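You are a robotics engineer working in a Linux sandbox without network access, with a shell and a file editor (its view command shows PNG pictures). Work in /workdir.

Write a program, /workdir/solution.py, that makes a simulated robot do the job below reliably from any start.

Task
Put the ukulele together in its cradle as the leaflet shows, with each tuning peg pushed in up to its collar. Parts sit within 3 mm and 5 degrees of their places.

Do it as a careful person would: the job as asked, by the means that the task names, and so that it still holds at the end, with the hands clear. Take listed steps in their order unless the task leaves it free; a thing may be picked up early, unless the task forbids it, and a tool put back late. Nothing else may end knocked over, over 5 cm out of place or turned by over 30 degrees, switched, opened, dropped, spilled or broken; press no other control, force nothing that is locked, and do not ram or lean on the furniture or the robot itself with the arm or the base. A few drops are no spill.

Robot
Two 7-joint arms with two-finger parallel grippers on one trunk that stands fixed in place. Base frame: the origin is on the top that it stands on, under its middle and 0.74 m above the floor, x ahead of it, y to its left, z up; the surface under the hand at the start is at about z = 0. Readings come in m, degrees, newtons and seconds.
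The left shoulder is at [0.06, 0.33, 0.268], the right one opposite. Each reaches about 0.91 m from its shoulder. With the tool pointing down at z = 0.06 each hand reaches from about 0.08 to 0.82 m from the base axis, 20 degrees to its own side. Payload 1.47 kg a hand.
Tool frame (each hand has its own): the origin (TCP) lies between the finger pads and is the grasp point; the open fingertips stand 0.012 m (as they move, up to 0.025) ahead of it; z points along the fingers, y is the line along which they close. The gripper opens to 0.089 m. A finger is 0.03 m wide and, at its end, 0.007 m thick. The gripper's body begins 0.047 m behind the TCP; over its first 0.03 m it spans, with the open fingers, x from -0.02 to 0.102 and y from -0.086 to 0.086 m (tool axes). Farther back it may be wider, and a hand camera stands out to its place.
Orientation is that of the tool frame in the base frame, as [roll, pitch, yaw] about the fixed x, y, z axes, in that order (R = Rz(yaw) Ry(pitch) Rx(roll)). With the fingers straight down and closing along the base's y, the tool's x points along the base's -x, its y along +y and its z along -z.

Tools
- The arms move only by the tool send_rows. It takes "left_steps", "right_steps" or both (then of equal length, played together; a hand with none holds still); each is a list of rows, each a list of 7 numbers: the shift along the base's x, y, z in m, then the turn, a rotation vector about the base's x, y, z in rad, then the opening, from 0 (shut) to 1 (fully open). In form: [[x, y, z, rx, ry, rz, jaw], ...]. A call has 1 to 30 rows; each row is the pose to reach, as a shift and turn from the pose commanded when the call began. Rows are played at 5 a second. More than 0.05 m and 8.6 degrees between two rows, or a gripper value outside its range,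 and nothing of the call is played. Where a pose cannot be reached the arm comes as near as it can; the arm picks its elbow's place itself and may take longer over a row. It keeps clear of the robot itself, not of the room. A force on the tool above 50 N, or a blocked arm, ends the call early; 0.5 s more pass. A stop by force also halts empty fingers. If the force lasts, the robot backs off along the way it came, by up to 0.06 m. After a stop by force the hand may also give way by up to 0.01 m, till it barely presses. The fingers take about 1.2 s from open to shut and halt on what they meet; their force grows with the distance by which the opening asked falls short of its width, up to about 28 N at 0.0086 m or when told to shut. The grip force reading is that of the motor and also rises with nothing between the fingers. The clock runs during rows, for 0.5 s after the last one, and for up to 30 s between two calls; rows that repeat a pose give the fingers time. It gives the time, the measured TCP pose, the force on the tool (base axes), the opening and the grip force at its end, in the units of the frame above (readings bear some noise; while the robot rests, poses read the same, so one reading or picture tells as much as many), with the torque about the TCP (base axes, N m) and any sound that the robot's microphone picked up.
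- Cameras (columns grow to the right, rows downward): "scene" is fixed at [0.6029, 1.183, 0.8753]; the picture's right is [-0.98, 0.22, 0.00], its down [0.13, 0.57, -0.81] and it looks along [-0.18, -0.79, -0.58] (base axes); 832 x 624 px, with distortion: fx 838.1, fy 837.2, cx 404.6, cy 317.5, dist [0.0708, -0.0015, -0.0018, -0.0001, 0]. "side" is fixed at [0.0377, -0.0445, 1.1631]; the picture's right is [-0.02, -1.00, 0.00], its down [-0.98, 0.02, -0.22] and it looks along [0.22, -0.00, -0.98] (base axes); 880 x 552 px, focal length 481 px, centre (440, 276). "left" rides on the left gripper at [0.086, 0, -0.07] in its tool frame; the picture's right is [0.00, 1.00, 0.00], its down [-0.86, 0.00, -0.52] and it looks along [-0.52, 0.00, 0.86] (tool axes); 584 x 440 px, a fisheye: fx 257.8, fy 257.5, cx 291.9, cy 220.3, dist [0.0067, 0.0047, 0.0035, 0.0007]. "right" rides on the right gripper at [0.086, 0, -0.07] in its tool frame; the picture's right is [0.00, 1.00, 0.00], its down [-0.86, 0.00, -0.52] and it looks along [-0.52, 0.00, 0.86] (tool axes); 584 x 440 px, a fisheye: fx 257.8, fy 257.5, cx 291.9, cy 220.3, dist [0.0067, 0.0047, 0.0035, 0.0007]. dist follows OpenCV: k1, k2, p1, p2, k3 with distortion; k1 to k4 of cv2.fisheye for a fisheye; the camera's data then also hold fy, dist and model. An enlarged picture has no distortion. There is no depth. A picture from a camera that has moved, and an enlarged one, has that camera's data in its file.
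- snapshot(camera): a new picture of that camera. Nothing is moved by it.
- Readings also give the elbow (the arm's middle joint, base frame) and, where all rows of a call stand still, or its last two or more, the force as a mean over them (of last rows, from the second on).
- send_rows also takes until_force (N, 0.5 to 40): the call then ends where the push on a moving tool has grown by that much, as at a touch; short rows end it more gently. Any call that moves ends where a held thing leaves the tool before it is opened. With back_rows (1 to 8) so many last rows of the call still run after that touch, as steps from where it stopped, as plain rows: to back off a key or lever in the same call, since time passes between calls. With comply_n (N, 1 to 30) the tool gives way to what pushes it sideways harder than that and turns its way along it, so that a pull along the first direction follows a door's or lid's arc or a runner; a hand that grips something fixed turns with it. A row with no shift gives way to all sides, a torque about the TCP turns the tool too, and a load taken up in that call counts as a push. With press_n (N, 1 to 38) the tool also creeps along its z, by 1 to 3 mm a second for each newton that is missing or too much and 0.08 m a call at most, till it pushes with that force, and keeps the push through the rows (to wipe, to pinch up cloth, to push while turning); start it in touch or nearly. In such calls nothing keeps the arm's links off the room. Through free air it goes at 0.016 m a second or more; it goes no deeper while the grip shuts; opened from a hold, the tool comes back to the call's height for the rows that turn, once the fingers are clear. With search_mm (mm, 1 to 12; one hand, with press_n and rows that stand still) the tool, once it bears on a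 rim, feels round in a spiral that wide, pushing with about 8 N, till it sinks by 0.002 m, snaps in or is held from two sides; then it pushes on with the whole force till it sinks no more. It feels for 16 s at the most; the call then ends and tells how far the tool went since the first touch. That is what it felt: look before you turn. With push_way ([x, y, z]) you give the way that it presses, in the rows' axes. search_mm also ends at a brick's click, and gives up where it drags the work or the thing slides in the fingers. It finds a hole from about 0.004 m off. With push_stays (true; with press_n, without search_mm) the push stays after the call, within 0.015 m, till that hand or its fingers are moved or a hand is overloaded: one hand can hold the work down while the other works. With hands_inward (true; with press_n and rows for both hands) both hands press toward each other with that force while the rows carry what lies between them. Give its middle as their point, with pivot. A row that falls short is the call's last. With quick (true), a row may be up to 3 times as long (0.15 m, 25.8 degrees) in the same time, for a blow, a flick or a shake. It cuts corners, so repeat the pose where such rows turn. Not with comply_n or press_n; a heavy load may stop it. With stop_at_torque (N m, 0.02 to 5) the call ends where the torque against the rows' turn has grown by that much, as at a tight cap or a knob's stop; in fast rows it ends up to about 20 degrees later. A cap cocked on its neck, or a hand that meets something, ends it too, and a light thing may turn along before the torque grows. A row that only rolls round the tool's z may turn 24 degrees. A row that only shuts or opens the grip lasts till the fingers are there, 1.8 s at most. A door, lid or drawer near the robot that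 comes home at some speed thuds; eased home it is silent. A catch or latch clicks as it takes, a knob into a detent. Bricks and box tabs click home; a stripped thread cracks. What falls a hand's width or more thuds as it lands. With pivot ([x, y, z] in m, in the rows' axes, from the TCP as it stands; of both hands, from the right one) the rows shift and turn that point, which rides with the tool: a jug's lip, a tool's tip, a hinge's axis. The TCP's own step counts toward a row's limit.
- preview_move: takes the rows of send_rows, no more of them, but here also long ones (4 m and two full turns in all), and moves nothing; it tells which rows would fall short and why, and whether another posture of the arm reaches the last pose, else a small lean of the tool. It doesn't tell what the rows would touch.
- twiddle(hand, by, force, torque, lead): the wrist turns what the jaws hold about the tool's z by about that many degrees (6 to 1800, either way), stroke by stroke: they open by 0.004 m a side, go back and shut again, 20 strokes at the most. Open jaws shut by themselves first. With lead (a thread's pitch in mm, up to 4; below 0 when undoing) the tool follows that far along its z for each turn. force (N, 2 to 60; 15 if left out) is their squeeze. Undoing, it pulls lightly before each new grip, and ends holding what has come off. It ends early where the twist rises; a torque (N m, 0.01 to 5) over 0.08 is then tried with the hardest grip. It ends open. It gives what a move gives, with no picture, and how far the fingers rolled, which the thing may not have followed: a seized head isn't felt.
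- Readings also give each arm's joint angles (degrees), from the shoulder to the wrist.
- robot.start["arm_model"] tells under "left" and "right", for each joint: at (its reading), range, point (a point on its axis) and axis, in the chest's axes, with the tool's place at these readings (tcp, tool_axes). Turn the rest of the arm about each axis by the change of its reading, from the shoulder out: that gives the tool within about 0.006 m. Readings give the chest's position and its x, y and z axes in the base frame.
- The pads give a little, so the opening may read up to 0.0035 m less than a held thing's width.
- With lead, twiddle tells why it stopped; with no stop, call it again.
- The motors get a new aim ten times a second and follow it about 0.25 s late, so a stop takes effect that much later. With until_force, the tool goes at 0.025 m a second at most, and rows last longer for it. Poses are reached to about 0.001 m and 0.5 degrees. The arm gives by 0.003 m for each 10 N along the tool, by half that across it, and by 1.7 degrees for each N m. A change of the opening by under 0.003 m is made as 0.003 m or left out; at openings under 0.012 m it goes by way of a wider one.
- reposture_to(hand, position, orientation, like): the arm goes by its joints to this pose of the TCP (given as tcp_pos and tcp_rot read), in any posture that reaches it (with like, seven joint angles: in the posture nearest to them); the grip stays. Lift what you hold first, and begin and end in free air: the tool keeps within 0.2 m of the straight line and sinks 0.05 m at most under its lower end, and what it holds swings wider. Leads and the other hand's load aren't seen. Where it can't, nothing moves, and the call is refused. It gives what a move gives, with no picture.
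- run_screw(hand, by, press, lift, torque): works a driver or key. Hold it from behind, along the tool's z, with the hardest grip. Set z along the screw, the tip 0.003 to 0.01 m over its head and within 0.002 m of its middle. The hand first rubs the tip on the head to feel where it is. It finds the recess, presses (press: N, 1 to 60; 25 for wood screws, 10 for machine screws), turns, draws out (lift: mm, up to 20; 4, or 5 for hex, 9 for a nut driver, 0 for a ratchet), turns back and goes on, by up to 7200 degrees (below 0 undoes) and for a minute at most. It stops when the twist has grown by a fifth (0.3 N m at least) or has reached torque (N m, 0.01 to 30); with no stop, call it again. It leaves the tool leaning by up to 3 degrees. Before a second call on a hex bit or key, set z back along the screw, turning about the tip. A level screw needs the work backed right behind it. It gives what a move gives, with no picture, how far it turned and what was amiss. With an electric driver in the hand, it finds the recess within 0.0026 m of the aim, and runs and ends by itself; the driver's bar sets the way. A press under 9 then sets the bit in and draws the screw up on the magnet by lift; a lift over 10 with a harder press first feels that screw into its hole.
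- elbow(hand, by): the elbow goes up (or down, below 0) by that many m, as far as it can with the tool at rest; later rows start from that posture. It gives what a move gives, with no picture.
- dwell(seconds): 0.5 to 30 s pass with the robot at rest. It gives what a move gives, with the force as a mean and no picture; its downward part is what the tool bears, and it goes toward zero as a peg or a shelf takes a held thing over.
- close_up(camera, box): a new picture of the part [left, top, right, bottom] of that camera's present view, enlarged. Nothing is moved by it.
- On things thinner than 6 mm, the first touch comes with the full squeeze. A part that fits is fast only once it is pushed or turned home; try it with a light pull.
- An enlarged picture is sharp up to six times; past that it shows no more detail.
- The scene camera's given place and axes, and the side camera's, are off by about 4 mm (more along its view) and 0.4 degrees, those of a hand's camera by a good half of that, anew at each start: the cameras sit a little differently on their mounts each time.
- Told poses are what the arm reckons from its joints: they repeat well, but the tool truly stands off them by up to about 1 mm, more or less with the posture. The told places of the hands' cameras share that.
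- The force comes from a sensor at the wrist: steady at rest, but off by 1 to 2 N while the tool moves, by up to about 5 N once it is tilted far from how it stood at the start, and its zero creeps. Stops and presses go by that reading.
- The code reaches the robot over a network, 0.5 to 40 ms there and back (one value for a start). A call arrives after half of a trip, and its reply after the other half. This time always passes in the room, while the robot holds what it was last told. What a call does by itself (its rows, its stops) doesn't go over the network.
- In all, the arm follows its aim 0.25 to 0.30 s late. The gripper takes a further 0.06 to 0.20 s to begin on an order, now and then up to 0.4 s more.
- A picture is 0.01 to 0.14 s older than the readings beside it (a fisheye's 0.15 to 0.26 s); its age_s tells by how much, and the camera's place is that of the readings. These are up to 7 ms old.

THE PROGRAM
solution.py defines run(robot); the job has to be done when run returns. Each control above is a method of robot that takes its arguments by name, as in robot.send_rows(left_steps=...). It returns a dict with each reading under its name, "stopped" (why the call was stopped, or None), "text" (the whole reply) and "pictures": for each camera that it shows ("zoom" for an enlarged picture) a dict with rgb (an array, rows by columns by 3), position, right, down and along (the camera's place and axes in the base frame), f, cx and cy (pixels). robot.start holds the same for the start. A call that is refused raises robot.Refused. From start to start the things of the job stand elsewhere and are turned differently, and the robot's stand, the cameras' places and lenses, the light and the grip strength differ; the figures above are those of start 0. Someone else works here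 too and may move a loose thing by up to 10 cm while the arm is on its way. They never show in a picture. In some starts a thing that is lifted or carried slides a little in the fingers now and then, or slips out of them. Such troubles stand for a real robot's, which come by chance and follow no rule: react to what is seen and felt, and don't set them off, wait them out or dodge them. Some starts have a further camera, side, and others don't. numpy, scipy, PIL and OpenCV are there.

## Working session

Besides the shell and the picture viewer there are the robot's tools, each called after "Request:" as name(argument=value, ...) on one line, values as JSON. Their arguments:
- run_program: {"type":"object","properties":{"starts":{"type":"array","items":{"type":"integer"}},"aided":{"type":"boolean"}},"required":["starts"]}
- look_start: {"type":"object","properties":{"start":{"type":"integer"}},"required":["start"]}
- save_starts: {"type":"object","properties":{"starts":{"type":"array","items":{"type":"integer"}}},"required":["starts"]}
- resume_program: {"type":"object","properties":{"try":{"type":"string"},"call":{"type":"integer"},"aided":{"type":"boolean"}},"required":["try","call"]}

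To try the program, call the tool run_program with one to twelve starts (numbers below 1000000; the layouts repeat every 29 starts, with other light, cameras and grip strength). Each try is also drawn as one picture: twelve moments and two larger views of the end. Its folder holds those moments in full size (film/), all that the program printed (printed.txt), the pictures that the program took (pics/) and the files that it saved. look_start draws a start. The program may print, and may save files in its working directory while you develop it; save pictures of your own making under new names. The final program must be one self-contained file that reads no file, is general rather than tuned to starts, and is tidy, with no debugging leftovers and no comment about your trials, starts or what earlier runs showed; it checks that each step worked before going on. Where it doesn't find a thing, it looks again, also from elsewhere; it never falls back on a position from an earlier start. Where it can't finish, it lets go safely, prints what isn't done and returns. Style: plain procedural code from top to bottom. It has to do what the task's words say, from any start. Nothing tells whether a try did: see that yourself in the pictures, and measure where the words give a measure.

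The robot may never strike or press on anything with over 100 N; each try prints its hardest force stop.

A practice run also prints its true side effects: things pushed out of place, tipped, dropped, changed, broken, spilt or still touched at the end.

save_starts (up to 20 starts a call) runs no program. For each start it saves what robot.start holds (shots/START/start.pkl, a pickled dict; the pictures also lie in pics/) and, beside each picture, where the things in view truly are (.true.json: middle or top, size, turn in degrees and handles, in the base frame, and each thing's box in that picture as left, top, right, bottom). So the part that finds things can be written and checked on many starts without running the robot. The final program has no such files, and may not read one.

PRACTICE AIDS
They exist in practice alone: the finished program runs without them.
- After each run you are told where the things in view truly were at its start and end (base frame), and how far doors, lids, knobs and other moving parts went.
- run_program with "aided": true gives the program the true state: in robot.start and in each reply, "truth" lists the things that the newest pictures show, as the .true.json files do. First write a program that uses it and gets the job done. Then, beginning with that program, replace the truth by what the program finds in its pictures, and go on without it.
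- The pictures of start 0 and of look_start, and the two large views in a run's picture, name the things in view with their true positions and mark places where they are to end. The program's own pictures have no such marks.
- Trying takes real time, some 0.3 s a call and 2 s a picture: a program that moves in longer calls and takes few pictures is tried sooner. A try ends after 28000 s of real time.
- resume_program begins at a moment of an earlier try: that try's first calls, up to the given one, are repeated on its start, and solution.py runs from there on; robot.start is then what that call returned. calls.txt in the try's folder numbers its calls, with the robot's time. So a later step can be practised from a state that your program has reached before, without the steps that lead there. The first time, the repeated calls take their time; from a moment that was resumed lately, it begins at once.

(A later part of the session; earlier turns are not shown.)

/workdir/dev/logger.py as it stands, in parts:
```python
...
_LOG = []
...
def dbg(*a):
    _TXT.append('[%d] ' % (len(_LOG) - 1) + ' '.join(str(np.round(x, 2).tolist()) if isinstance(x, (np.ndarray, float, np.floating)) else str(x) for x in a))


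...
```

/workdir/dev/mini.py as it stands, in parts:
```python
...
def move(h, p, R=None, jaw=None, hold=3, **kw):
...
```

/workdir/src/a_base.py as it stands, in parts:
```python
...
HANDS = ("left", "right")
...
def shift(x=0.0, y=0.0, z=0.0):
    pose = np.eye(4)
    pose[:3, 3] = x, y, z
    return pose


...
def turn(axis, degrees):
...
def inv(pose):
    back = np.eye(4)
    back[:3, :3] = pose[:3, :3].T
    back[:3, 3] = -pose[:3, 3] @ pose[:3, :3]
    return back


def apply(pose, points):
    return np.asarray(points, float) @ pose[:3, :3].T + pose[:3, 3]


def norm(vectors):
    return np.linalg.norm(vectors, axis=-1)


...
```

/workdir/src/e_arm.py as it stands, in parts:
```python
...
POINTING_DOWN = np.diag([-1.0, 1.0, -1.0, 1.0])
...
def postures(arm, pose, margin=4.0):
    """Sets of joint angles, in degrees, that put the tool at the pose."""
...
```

View /workdir/tmp/a.png

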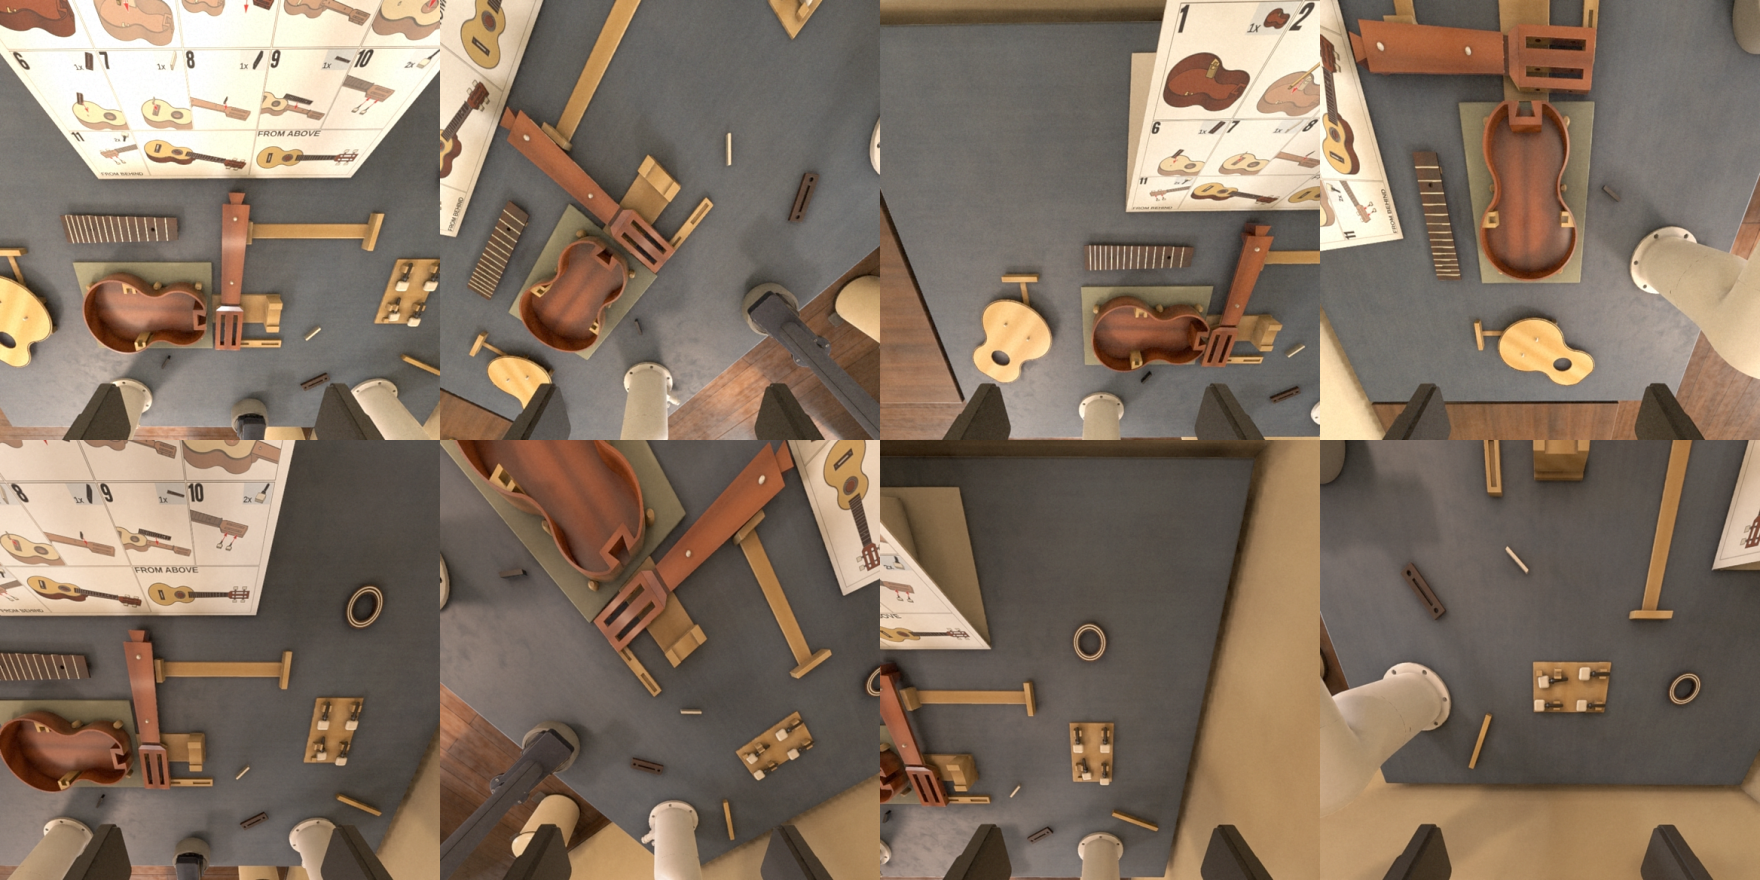

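```bash
cd /workdir
cat > dev/e4.py <<'E'
from types import SimpleNamespace
def run(robot):
    st=robot.start;arms={}
    for h in HANDS:
        m=st['arm_model'][h];s=np.sign(m['axis'][0][2])
        arms[h]=SimpleNamespace(signs=np.array([s,1,s,1,s,1,s]),shoulder=np.array(m['point'][0])+st['chest position'],limits=np.array(m['range']))
    def go(h,T):
        J=postures(arms[h],T);q=J[np.argmin(np.abs(J[:,2])+np.abs(J[:,4]))]
        r=robot.reposture_to(hand=h,position=T[:3,3].tolist(),orientation=Rotation.from_matrix(T[:3,:3]).as_euler('xyz',degrees=True).tolist(),like=q.tolist())
        return robot.dwell(seconds=0.8)
    def P(x,y,z,yaw,pitch=0): return shift(x,y,z)@turn('z',yaw)@turn('y',pitch)@POINTING_DOWN
    S=[('left',.42,.1,180),('left',.24,.08,150),('left',.3,.14,60),('left',.42,.42,180),('right',.45,-.12,180),('right',.24,-.1,210),('right',.52,-.34,180),('right',.3,-.42,160)]
    def aim(T,p):
        d=apply(inv(T),p)-[0.086,0,-0.07];x,y,z=d[1],d@[-0.856,0,-0.517],d@[-0.517,0,0.856]
        r=np.hypot(x,y);th=np.arctan2(r,z);return 292+258*th*x/r,220+258*th*y/r,norm(d)
    tr=st['truth'];tr=tr['things'] if isinstance(tr,dict) else tr
    jobs={i:[] for i in range(8)}
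    for t in tr:
        if t['name']=='leaflet': continue
        c=[]
        for i,(h,x,y,yaw) in enumerate(S):
            u,v,d=aim(P(x,y,.42,yaw),t['centre']);half=max(24,258*(max(t['size'])/2+.02)/d)
            if half<v<275 and 100<u<480: c.append((d,i,[u-half,v-half,u+half,v+half]))
        for d,i,b in sorted(c)[:2]: jobs[i].append((t,b))
    for i,(h,x,y,yaw) in enumerate(S):
        go(h,P(x,y,0.42,yaw))
        robot.close_up(camera=h,box=[157,5,427,275]);_LOG[-1][1]['tag']='wide'
        for t,b in jobs[i]:
            robot.close_up(camera=h,box=[float(k) for k in b]);_LOG[-1][1]['tag']=t
    for h,yaws in (('left',(0,120,240)),('right',(90,190,290))):
        for yaw in yaws:
            b=[t for t in tr if t['name']=='ukulele body'][0]
            T=P(b['centre'][0],b['centre'][1],0.26,yaw)
            if not len(postures(arms[h],T)): T=shift(-.03,-.06,-.02)@T
            go(h,T);u,v,d=aim(T,np.array(b['centre'])+[0,0,.026]);v=max(v,125)
            robot.close_up(camera=h,box=[u-125,v-125,u+125,v+125]);_LOG[-1][1]['tag']='calib'
        if h=='left': go(h,P(.3,.48,.42,200))
E
cat src/a_base.py src/e_arm.py dev/e4.py dev/logger.py > solution.py
```

```text
(no output)
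```

Request:
run_program(starts=[29,30,35,37,38,39,41,43,45,47,49,54], aided=true)

```text
start 29: the program ran to its end; ended at 62 s after 69 calls; force stops 0; side effects: none; picture: runs/007_start29/film.png
truly, at the start (base frame, m): spruce brace middle [0.685, -0.192, 0.008], turned -144.0 degrees; ukulele neck middle [0.475, -0.097, 0.03], turned -90.0 degrees; spruce soundboard middle [0.273, 0.451, 0.022], turned 96.0 degrees; rosette ring middle [0.186, -0.296, 0.006], turned 147.0 degrees; ukulele bridge middle [0.288, -0.179, 0.005], turned -45.0 degrees; fretboard middle [0.48, 0.209, 0.017], turned -90.0 degrees; white saddle middle [0.095, 0.086, 0.008], turned -119.0 degrees; black string guide middle [0.126, -0.068, 0.008], turned 131.0 degrees; tuning peg middle [0.317, -0.348, 0.011], turned -85.0 degrees; tuning peg middle [0.394, -0.332, 0.02], turned -90.0 degrees; tuning peg middle [0.314, -0.389, 0.02], turned -87.0 degrees; tuning peg middle [0.394, -0.388, 0.02], turned -90.0 degrees; leaflet middle [0.617, 0.118, 0.133], turned -90.0 degrees; ukulele body middle [0.32, 0.18, 0.034], turned -90.0 degrees
truly, at the end (base frame, m): spruce brace middle [0.685, -0.192, 0.008], turned -144.0 degrees; ukulele neck middle [0.475, -0.097, 0.03], turned -90.0 degrees; spruce soundboard middle [0.273, 0.451, 0.022], turned 96.0 degrees; rosette ring middle [0.186, -0.296, 0.006], turned 147.0 degrees; ukulele bridge middle [0.288, -0.179, 0.005], turned -45.0 degrees; fretboard middle [0.48, 0.209, 0.017], turned -90.0 degrees; white saddle middle [0.095, 0.086, 0.008], turned -119.0 degrees; black string guide middle [0.126, -0.068, 0.008], turned 131.0 degrees; tuning peg middle [0.317, -0.348, 0.011], turned -85.0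 degrees; tuning peg middle [0.394, -0.332, 0.02], turned -90.0 degrees; tuning peg middle [0.314, -0.389, 0.02], turned -87.0 degrees; tuning peg middle [0.394, -0.388, 0.02], turned -90.0 degrees; ukulele body middle [0.32, 0.18, 0.034], turned -90.0 degrees; leaflet middle [0.617, 0.118, 0.133], turned -90.0 degrees

start 30: the program ran to its end; ended at 66 s after 70 calls; force stops 0; side effects: none; picture: runs/007_start30/film.png
truly, at the start (base frame, m): spruce brace middle [0.12, -0.221, 0.008], turned -90.0 degrees; ukulele neck middle [0.425, -0.147, 0.03], turned -90.0 degrees; spruce soundboard middle [0.327, 0.442, 0.02], turned -2.0 degrees; rosette ring middle [0.287, -0.27, 0.006], turned -9.0 degrees; ukulele bridge middle [0.429, -0.336, 0.005], turned -97.0 degrees; fretboard middle [0.43, 0.159, 0.017], turned -90.0 degrees; white saddle middle [0.149, 0.121, 0.002], turned -71.0 degrees; black string guide middle [0.161, -0.364, 0.008], turned -43.0 degrees; tuning peg middle [0.266, -0.382, 0.02], turned -87.0 degrees; tuning peg middle [0.344, -0.382, 0.02], turned -90.0 degrees; tuning peg middle [0.264, -0.438, 0.02], turned -90.0 degrees; tuning peg middle [0.344, -0.438, 0.02], turned -90.0 degrees; leaflet middle [0.601, -0.002, 0.133], turned -94.0 degrees; ukulele body middle [0.27, 0.13, 0.034], turned -90.0 degrees
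truly, at the end (base frame, m): spruce brace middle [0.12, -0.221, 0.008], turned -90.0 degrees; ukulele neck middle [0.425, -0.147, 0.03], turned -90.0 degrees; spruce soundboard middle [0.327, 0.442, 0.02], turned -2.0 degrees; rosette ring middle [0.287, -0.27, 0.006], turned -9.0 degrees; ukulele bridge middle [0.429, -0.336, 0.005], turned -97.0 degrees; fretboard middle [0.43, 0.159, 0.017], turned -90.0 degrees; white saddle middle [0.149, 0.121, 0.002], turned -71.0 degrees; black string guide middle [0.161, -0.364, 0.008], turned -43.0 degrees; tuning peg middle [0.266, -0.382, 0.02], turned -87.0 degrees; tuning peg middle [0.344, -0.382, 0.02], turned -90.0 degrees; tuning peg middle [0.264, -0.438, 0.02], turned -90.0 degrees; tuning peg middle [0.344, -0.438, 0.02], turned -90.0 degrees; ukulele body middle [0.27, 0.13, 0.034], turned -90.0 degrees; leaflet middle [0.601, -0.002, 0.133], turned -94.0 degrees

start 35: the program ran to its end; ended at 60 s after 70 calls; force stops 0; side effects: none; picture: runs/007_start35/film.png
truly, at the start (base frame, m): spruce brace middle [0.32, -0.221, 0.008], turned 47.0 degrees; ukulele neck middle [0.425, -0.147, 0.03], turned -90.0 degrees; spruce soundboard middle [0.3, 0.442, 0.02], turned 16.0 degrees; rosette ring middle [0.53, -0.354, 0.006], turned 14.0 degrees; ukulele bridge middle [0.02, -0.096, 0.005], turned 177.0 degrees; fretboard middle [0.43, 0.159, 0.017], turned -90.0 degrees; white saddle middle [0.105, 0.115, 0.008], turned 177.0 degrees; black string guide middle [0.016, -0.201, 0.008], turned -75.0 degrees; tuning peg middle [0.264, -0.382, 0.02], turned -90.0 degrees; tuning peg middle [0.342, -0.382, 0.02], turned -92.0 degrees; tuning peg middle [0.264, -0.438, 0.02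], turned -90.0 degrees; tuning peg middle [0.342, -0.426, 0.015], turned -83.0 degrees; leaflet middle [0.596, 0.024, 0.133], turned -85.0 degrees; ukulele body middle [0.27, 0.13, 0.034], turned -90.0 degrees
truly, at the end (base frame, m): spruce brace middle [0.32, -0.221, 0.008], turned 47.0 degrees; ukulele neck middle [0.425, -0.147, 0.03], turned -90.0 degrees; spruce soundboard middle [0.3, 0.442, 0.02], turned 16.0 degrees; rosette ring middle [0.53, -0.354, 0.006], turned 14.0 degrees; ukulele bridge middle [0.02, -0.096, 0.005], turned 177.0 degrees; fretboard middle [0.43, 0.159, 0.017], turned -90.0 degrees; white saddle middle [0.105, 0.115, 0.008], turned 177.0 degrees; black string guide middle [0.016, -0.201, 0.008], turned -75.0 degrees; tuning peg middle [0.264, -0.382, 0.02], turned -90.0 degrees; tuning peg middle [0.342, -0.382, 0.02], turned -92.0 degrees; tuning peg middle [0.264, -0.438, 0.02], turned -90.0 degrees; tuning peg middle [0.342, -0.426, 0.015], turned -83.0 degrees; ukulele body middle [0.27, 0.13, 0.034], turned -90.0 degrees; leaflet middle [0.596, 0.024, 0.133], turned -85.0 degrees

start 37: the program ran to its end; ended at 61 s after 70 calls; force stops 0; side effects: none; picture: runs/007_start37/film.png
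truly, at the start (base frame, m): spruce brace middle [0.228, -0.271, 0.008], turned -90.0 degrees; ukulele neck middle [0.425, -0.147, 0.03], turned -90.0 degrees; spruce soundboard middle [0.274, 0.448, 0.02], turned 116.0 degrees; rosette ring middle [0.072, -0.181, 0.006], turned 130.0 degrees; ukulele bridge middle [0.325, -0.206, 0.005], turned 98.0 degrees; fretboard middle [0.428, 0.151, 0.017], turned -89.0 degrees; white saddle middle [0.218, -0.135, 0.008], turned 126.0 degrees; black string guide middle [0.263, -0.031, 0.016], turned -162.0 degrees; tuning peg middle [0.264, -0.382, 0.02], turned -90.0 degrees; tuning peg middle [0.344, -0.382, 0.02], turned -90.0 degrees; tuning peg middle [0.264, -0.438, 0.02], turned -90.0 degrees; tuning peg middle [0.339, -0.426, 0.015], turned -90.0 degrees; leaflet middle [0.607, 0.073, 0.133], turned -88.0 degrees; ukulele body middle [0.27, 0.13, 0.034], turned -90.0 degrees
truly, at the end (base frame, m): spruce brace middle [0.228, -0.271, 0.008], turned -90.0 degrees; ukulele neck middle [0.425, -0.147, 0.03], turned -90.0 degrees; spruce soundboard middle [0.274, 0.448, 0.02], turned 116.0 degrees; rosette ring middle [0.072, -0.181, 0.006], turned 130.0 degrees; ukulele bridge middle [0.325, -0.206, 0.005], turned 98.0 degrees; fretboard middle [0.428, 0.151, 0.017], turned -89.0 degrees; white saddle middle [0.218, -0.135, 0.008], turned 126.0 degrees; black string guide middle [0.263, -0.031, 0.016], turned -162.0 degrees; tuning peg middle [0.264, -0.382, 0.02], turned -90.0 degrees; tuning peg middle [0.344, -0.382, 0.02], turned -90.0 degrees; tuning peg middle [0.264, -0.438, 0.02], turned -90.0 degrees; tuning peg middle [0.339, -0.426, 0.015], turned -90.0 degrees; ukulele body middle [0.27, 0.13,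 0.034], turned -90.0 degrees; leaflet middle [0.607, 0.073, 0.133], turned -88.0 degrees

start 38: the program ran to its end; ended at 63 s after 70 calls; force stops 0; side effects: none; picture: runs/007_start38/film.png
truly, at the start (base frame, m): spruce brace middle [0.178, -0.196, 0.008], turned -46.0 degrees; ukulele neck middle [0.475, -0.097, 0.03], turned -90.0 degrees; spruce soundboard middle [0.409, 0.475, 0.022], turned 82.0 degrees; rosette ring middle [0.474, -0.423, 0.006], turned 9.0 degrees; ukulele bridge middle [0.589, -0.279, 0.005], turned -83.0 degrees; fretboard middle [0.484, 0.201, 0.017], turned -91.0 degrees; white saddle middle [0.197, 0.15, 0.008], turned 80.0 degrees; black string guide middle [0.359, 0.018, 0.014], turned -87.0 degrees; tuning peg middle [0.314, -0.332, 0.02], turned -90.0 degrees; tuning peg middle [0.385, -0.346, 0.015], turned -91.0 degrees; tuning peg middle [0.314, -0.388, 0.02], turned -90.0 degrees; tuning peg middle [0.394, -0.388, 0.02], turned -90.0 degrees; leaflet middle [0.644, 0.075, 0.133], turned -96.0 degrees; ukulele body middle [0.32, 0.18, 0.034], turned -90.0 degrees
truly, at the end (base frame, m): spruce brace middle [0.178, -0.196, 0.008], turned -46.0 degrees; ukulele neck middle [0.475, -0.097, 0.03], turned -90.0 degrees; spruce soundboard middle [0.409, 0.475, 0.022], turned 82.0 degrees; rosette ring middle [0.474, -0.423, 0.006], turned 9.0 degrees; ukulele bridge middle [0.589, -0.279, 0.005], turned -83.0 degrees; fretboard middle [0.484, 0.201, 0.017], turned -91.0 degrees; white saddle middle [0.197, 0.15, 0.008], turned 80.0 degrees; black string guide middle [0.359, 0.018, 0.014], turned -87.0 degrees; tuning peg middle [0.314, -0.332, 0.02], turned -90.0 degrees; tuning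 peg middle [0.385, -0.346, 0.015], turned -91.0 degrees; tuning peg middle [0.314, -0.388, 0.02], turned -90.0 degrees; tuning peg middle [0.394, -0.388, 0.02], turned -90.0 degrees; ukulele body middle [0.32, 0.18, 0.034], turned -90.0 degrees; leaflet middle [0.644, 0.075, 0.133], turned -96.0 degrees

start 39: the program ran to its end; ended at 62 s after 70 calls; force stops 0; side effects: none; picture: runs/007_start39/film.png
truly, at the start (base frame, m): spruce brace middle [0.171, -0.418, 0.008], turned 156.0 degrees; ukulele neck middle [0.383, 0.059, 0.021], turned 178.0 degrees; spruce soundboard middle [0.284, 0.544, 0.02], turned 144.0 degrees; rosette ring middle [0.568, -0.309, 0.006], turned 136.0 degrees; ukulele bridge middle [0.113, -0.167, 0.005], turned -146.0 degrees; fretboard middle [0.48, 0.259, 0.017], turned -90.0 degrees; white saddle middle [0.263, -0.128, 0.008], turned -131.0 degrees; black string guide middle [0.179, 0.215, 0.008], turned -124.0 degrees; tuning peg middle [0.322, -0.295, 0.011], turned -82.0 degrees; tuning peg middle [0.394, -0.282, 0.02], turned -90.0 degrees; tuning peg middle [0.314, -0.338, 0.02], turned -90.0 degrees; tuning peg middle [0.394, -0.338, 0.02], turned -90.0 degrees; ukulele body middle [0.32, 0.23, 0.034], turned -90.0 degrees; leaflet middle [0.653, 0.075, 0.133], turned -90.0 degrees
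truly, at the end (base frame, m): spruce brace middle [0.171, -0.418, 0.008], turned 156.0 degrees; ukulele neck middle [0.383, 0.059, 0.021], turned 178.0 degrees; spruce soundboard middle [0.284, 0.544, 0.02], turned 144.0 degrees; rosette ring middle [0.568, -0.309, 0.006], turned 136.0 degrees; ukulele bridge middle [0.113, -0.167, 0.005], turned -146.0 degrees; fretboard middle [0.48, 0.259, 0.017], turned -90.0 degrees; white saddle middle [0.263, -0.128, 0.008], turned -131.0 degrees; black string guide middle [0.179, 0.215, 0.008], turned -124.0 degrees; tuning peg middle [0.322, -0.295, 0.011], turned -82.0 degrees; tuning peg middle [0.394, -0.282, 0.02], turned -90.0 degrees; tuning peg middle [0.314, -0.338, 0.02], turned -90.0 degrees; tuning peg middle [0.394, -0.338, 0.02], turned -90.0 degrees; ukulele body middle [0.32, 0.23, 0.034], turned -90.0 degrees; leaflet middle [0.653, 0.075, 0.133], turned -90.0 degrees

start 41: the program ran to its end; ended at 64 s after 70 calls; force stops 0; side effects: none; picture: runs/007_start41/film.png
truly, at the start (base frame, m): spruce brace middle [0.368, -0.16, 0.008], turned 144.0 degrees; ukulele neck middle [0.475, -0.097, 0.03], turned -90.0 degrees; spruce soundboard middle [0.274, 0.488, 0.021], turned 70.0 degrees; rosette ring middle [0.629, -0.32, 0.006], turned -101.0 degrees; ukulele bridge middle [0.524, 0.148, 0.005], turned -1.0 degrees; fretboard middle [0.478, 0.208, 0.017], turned -90.0 degrees; white saddle middle [0.198, -0.002, 0.008], turned 114.0 degrees; black string guide middle [0.535, -0.228, 0.008], turned -15.0 degrees; tuning peg middle [0.314, -0.332, 0.02], turned -90.0 degrees; tuning peg middle [0.394, -0.332, 0.02], turned -90.0 degrees; tuning peg middle [0.314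, -0.388, 0.02], turned -90.0 degrees; tuning peg middle [0.394, -0.388, 0.02], turned -90.0 degrees; ukulele body middle [0.32, 0.18, 0.034], turned -90.0 degrees; leaflet middle [0.653, 0.033, 0.133], turned -89.0 degrees
truly, at the end (base frame, m): spruce brace middle [0.368, -0.16, 0.008], turned 144.0 degrees; ukulele neck middle [0.475, -0.097, 0.03], turned -90.0 degrees; spruce soundboard middle [0.274, 0.488, 0.021], turned 70.0 degrees; rosette ring middle [0.629, -0.32, 0.006], turned -101.0 degrees; ukulele bridge middle [0.524, 0.148, 0.005], turned -1.0 degrees; fretboard middle [0.478, 0.208, 0.017], turned -90.0 degrees; white saddle middle [0.198, -0.002, 0.008], turned 114.0 degrees; black string guide middle [0.535, -0.228, 0.008], turned -15.0 degrees; tuning peg middle [0.314, -0.332, 0.02], turned -90.0 degrees; tuning peg middle [0.394, -0.332, 0.02], turned -90.0 degrees; tuning peg middle [0.314, -0.388, 0.02], turned -90.0 degrees; tuning peg middle [0.394, -0.388, 0.02], turned -90.0 degrees; ukulele body middle [0.32, 0.18, 0.034], turned -90.0 degrees; leaflet middle [0.653, 0.033, 0.133], turned -89.0 degrees

start 43: the program ran to its end; ended at 63 s after 70 calls; force stops 0; side effects: none; picture: runs/007_start43/film.png
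truly, at the start (base frame, m): spruce brace middle [0.13, -0.103, 0.008], turned -40.0 degrees; ukulele neck middle [0.475, -0.097, 0.03], turned -90.0 degrees; spruce soundboard middle [0.327, 0.538, 0.017], turned 139.0 degrees; rosette ring middle [0.195, -0.287, 0.006], turned 117.0 degrees; ukulele bridge middle [0.394, -0.187, 0.005], turned -169.0 degrees; fretboard middle [0.48, 0.209, 0.017], turned -90.0 degrees; white saddle middle [0.206, 0.102, 0.012], turned -69.0 degrees; black string guide middle [0.16, 0.019, 0.008], turned 58.0 degrees; tuning peg middle [0.314, -0.332, 0.02], turned -90.0 degrees; tuning peg middle [0.394, -0.332, 0.02], turned -90.0 degrees; tuning peg middle [0.314, -0.388, 0.02], turned -90.0 degrees; tuning peg middle [0.386, -0.372, 0.011], turned -91.0 degrees; leaflet middle [0.65, -0.016, 0.133], turned -94.0 degrees; ukulele body middle [0.32, 0.18, 0.034], turned -90.0 degrees
truly, at the end (base frame, m): spruce brace middle [0.13, -0.103, 0.008], turned -40.0 degrees; ukulele neck middle [0.475, -0.097, 0.03], turned -90.0 degrees; spruce soundboard middle [0.327, 0.538, 0.017], turned 139.0 degrees; rosette ring middle [0.195, -0.287, 0.006], turned 117.0 degrees; ukulele bridge middle [0.394, -0.187, 0.005], turned -169.0 degrees; fretboard middle [0.48, 0.209, 0.017], turned -90.0 degrees; white saddle middle [0.206, 0.102, 0.012], turned -69.0 degrees; black string guide middle [0.16, 0.019, 0.008], turned 58.0 degrees; tuning peg middle [0.314, -0.332, 0.02], turned -90.0 degrees; tuning peg middle [0.394, -0.332, 0.02], turned -90.0 degrees; tuning peg middle [0.314, -0.388, 0.02], turned -90.0 degrees; tuning peg middle [0.386, -0.372, 0.011], turned -91.0 degrees; ukulele body middle [0.32, 0.18, 0.034],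 turned -90.0 degrees; leaflet middle [0.65, -0.016, 0.133], turned -94.0 degrees

start 45: the program ran to its end; ended at 64 s after 70 calls; force stops 0; side effects: none; picture: runs/007_start45/film.png
truly, at the start (base frame, m): spruce brace middle [0.168, -0.439, 0.008], turned -24.0 degrees; ukulele neck middle [0.475, -0.097, 0.03], turned -90.0 degrees; spruce soundboard middle [0.272, 0.491, 0.021], turned 48.0 degrees; rosette ring middle [0.28, -0.236, 0.006], turned -143.0 degrees; ukulele bridge middle [0.158, -0.211, 0.005], turned 159.0 degrees; fretboard middle [0.48, 0.209, 0.017], turned -90.0 degrees; white saddle middle [0.08, 0.095, 0.008], turned 69.0 degrees; black string guide middle [0.356, 0.025, 0.015], turned 99.0 degrees; tuning peg middle [0.314, -0.332, 0.02], turned -90.0 degrees; tuning peg middle [0.388, -0.35, 0.011], turned -91.0 degrees; tuning peg middle [0.314, -0.388, 0.02], turned -90.0 degrees; tuning peg middle [0.394, -0.388, 0.02], turned -90.0 degrees; leaflet middle [0.649, 0.071, 0.133], turned -88.0 degrees; ukulele body middle [0.32, 0.18, 0.034], turned -90.0 degrees
truly, at the end (base frame, m): spruce brace middle [0.168, -0.439, 0.008], turned -24.0 degrees; ukulele neck middle [0.475, -0.097, 0.03], turned -90.0 degrees; spruce soundboard middle [0.272, 0.491, 0.021], turned 48.0 degrees; rosette ring middle [0.28, -0.236, 0.006], turned -143.0 degrees; ukulele bridge middle [0.158, -0.211, 0.005], turned 159.0 degrees; fretboard middle [0.48, 0.209, 0.017], turned -90.0 degrees; white saddle middle [0.08, 0.095, 0.008], turned 69.0 degrees; black string guide middle [0.356, 0.025, 0.015], turned 99.0 degrees; tuning peg middle [0.314, -0.332, 0.02], turned -90.0 degrees; tuning peg middle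 [0.388, -0.35, 0.011], turned -91.0 degrees; tuning peg middle [0.314, -0.388, 0.02], turned -90.0 degrees; tuning peg middle [0.394, -0.388, 0.02], turned -90.0 degrees; ukulele body middle [0.32, 0.18, 0.034], turned -90.0 degrees; leaflet middle [0.649, 0.071, 0.133], turned -88.0 degrees

start 47: the program ran to its end; ended at 63 s after 70 calls; force stops 0; side effects: none; picture: runs/007_start47/film.png
truly, at the start (base frame, m): spruce brace middle [0.194, -0.199, 0.008], turned 158.0 degrees; ukulele neck middle [0.437, -0.107, 0.028], turned -70.0 degrees; spruce soundboard middle [0.409, 0.462, 0.022], turned -94.0 degrees; rosette ring middle [0.192, -0.453, 0.006], turned 146.0 degrees; ukulele bridge middle [0.332, -0.22, 0.005], turned -172.0 degrees; fretboard middle [0.48, 0.209, 0.017], turned -90.0 degrees; white saddle middle [0.146, 0.156, 0.008], turned -105.0 degrees; black string guide middle [0.181, -0.066, 0.008], turned -29.0 degrees; tuning peg middle [0.314, -0.332, 0.02], turned -90.0 degrees; tuning peg middle [0.394, -0.332, 0.02], turned -90.0 degrees; tuning peg middle [0.315, -0.374, 0.014], turned -85.0 degrees; tuning peg middle [0.394, -0.388, 0.02], turned -90.0 degrees; leaflet middle [0.667, 0.084, 0.133], turned -90.0 degrees; ukulele body middle [0.32, 0.18, 0.034], turned -90.0 degrees
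truly, at the end (base frame, m): spruce brace middle [0.194, -0.199, 0.008], turned 158.0 degrees; ukulele neck middle [0.437, -0.107, 0.028], turned -70.0 degrees; spruce soundboard middle [0.409, 0.462, 0.022], turned -94.0 degrees; rosette ring middle [0.192, -0.453, 0.006], turned 146.0 degrees; ukulele bridge middle [0.332, -0.22, 0.005], turned -172.0 degrees; fretboard middle [0.48, 0.209, 0.017], turned -90.0 degrees; white saddle middle [0.146, 0.156, 0.008], turned -105.0 degrees; black string guide middle [0.181, -0.066, 0.008], turned -29.0 degrees; tuning peg middle [0.314, -0.332, 0.02], turned -90.0 degrees; tuning peg middle [0.394, -0.332, 0.02], turned -90.0 degrees; tuning peg middle [0.315, -0.374, 0.014], turned -85.0 degrees; tuning peg middle [0.394, -0.388, 0.02], turned -90.0 degrees; ukulele body middle [0.32, 0.18, 0.034], turned -90.0 degrees; leaflet middle [0.667, 0.084, 0.133], turned -90.0 degrees

start 49: the program ran to its end; ended at 60 s after 70 calls; force stops 0; side effects: none; picture: runs/007_start49/film.png
truly, at the start (base frame, m): spruce brace middle [0.295, -0.19, 0.008], turned 71.0 degrees; ukulele neck middle [0.245, -0.036, 0.019], turned 175.0 degrees; spruce soundboard middle [0.37, 0.416, 0.022], turned 28.0 degrees; rosette ring middle [0.49, -0.372, 0.006], turned 100.0 degrees; ukulele bridge middle [0.451, -0.042, 0.005], turned -124.0 degrees; fretboard middle [0.43, 0.159, 0.017], turned -90.0 degrees; white saddle middle [0.3, -0.293, 0.008], turned -3.0 degrees; black string guide middle [0.011, -0.088, 0.008], turned 118.0 degrees; tuning peg middle [0.264, -0.382, 0.02], turned -90.0 degrees; tuning peg middle [0.347, -0.402, 0.011], turned -90.0 degrees; tuning peg middle [0.264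, -0.438, 0.02], turned -90.0 degrees; tuning peg middle [0.344, -0.438, 0.02], turned -90.0 degrees; leaflet middle [0.613, -0.002, 0.133], turned -90.0 degrees; ukulele body middle [0.27, 0.13, 0.034], turned -90.0 degrees
truly, at the end (base frame, m): spruce brace middle [0.295, -0.19, 0.008], turned 71.0 degrees; ukulele neck middle [0.245, -0.036, 0.019], turned 175.0 degrees; spruce soundboard middle [0.37, 0.416, 0.022], turned 28.0 degrees; rosette ring middle [0.49, -0.372, 0.006], turned 100.0 degrees; ukulele bridge middle [0.451, -0.042, 0.005], turned -124.0 degrees; fretboard middle [0.43, 0.159, 0.017], turned -90.0 degrees; white saddle middle [0.3, -0.293, 0.008], turned -3.0 degrees; black string guide middle [0.011, -0.088, 0.008], turned 118.0 degrees; tuning peg middle [0.264, -0.382, 0.02], turned -90.0 degrees; tuning peg middle [0.347, -0.402, 0.011], turned -90.0 degrees; tuning peg middle [0.264, -0.438, 0.02], turned -90.0 degrees; tuning peg middle [0.344, -0.438, 0.02], turned -90.0 degrees; ukulele body middle [0.27, 0.13, 0.034], turned -90.0 degrees; leaflet middle [0.613, -0.002, 0.133], turned -90.0 degrees

start 54: the program ran to its end; ended at 64 s after 70 calls; force stops 0; side effects: none; picture: runs/007_start54/film.png
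truly, at the start (base frame, m): spruce brace middle [0.414, -0.528, 0.008], turned -134.0 degrees; ukulele neck middle [0.425, -0.147, 0.03], turned -90.0 degrees; spruce soundboard middle [0.346, 0.427, 0.02], turned -18.0 degrees; rosette ring middle [0.533, -0.333, 0.006], turned 13.0 degrees; ukulele bridge middle [0.24, -0.228, 0.005], turned 45.0 degrees; fretboard middle [0.428, 0.155, 0.017], turned -92.0 degrees; white saddle middle [0.358, -0.092, 0.008], turned -151.0 degrees; black string guide middle [0.359, -0.164, 0.008], turned -148.0 degrees; tuning peg middle [0.264, -0.382, 0.02], turned -90.0 degrees; tuning peg middle [0.341, -0.382, 0.02], turned -91.0 degrees; tuning peg middle [0.264, -0.438, 0.02], turned -90.0 degrees; tuning peg middle [0.34, -0.422, 0.011], turned -93.0 degrees; leaflet middle [0.571, 0.009, 0.133], turned -90.0 degrees; ukulele body middle [0.27, 0.13, 0.034], turned -90.0 degrees
truly, at the end (base frame, m): spruce brace middle [0.414, -0.528, 0.008], turned -134.0 degrees; ukulele neck middle [0.425, -0.147, 0.03], turned -90.0 degrees; spruce soundboard middle [0.346, 0.427, 0.02], turned -18.0 degrees; rosette ring middle [0.533, -0.333, 0.006], turned 13.0 degrees; ukulele bridge middle [0.24, -0.228, 0.005], turned 45.0 degrees; fretboard middle [0.428, 0.155, 0.017], turned -92.0 degrees; white saddle middle [0.358, -0.092, 0.008], turned -151.0 degrees; black string guide middle [0.359, -0.164, 0.008], turned -148.0 degrees; tuning peg middle [0.264, -0.382, 0.02], turned -90.0 degrees; tuning peg middle [0.341, -0.382, 0.02], turned -91.0 degrees; tuning peg middle [0.264, -0.438, 0.02], turned -90.0 degrees; tuning peg middle [0.34, -0.422, 0.011], turned -93.0 degrees; ukulele body middle [0.27, 0.13, 0.034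], turned -90.0 degrees; leaflet middle [0.571, 0.009, 0.133], turned -90.0 degrees
```

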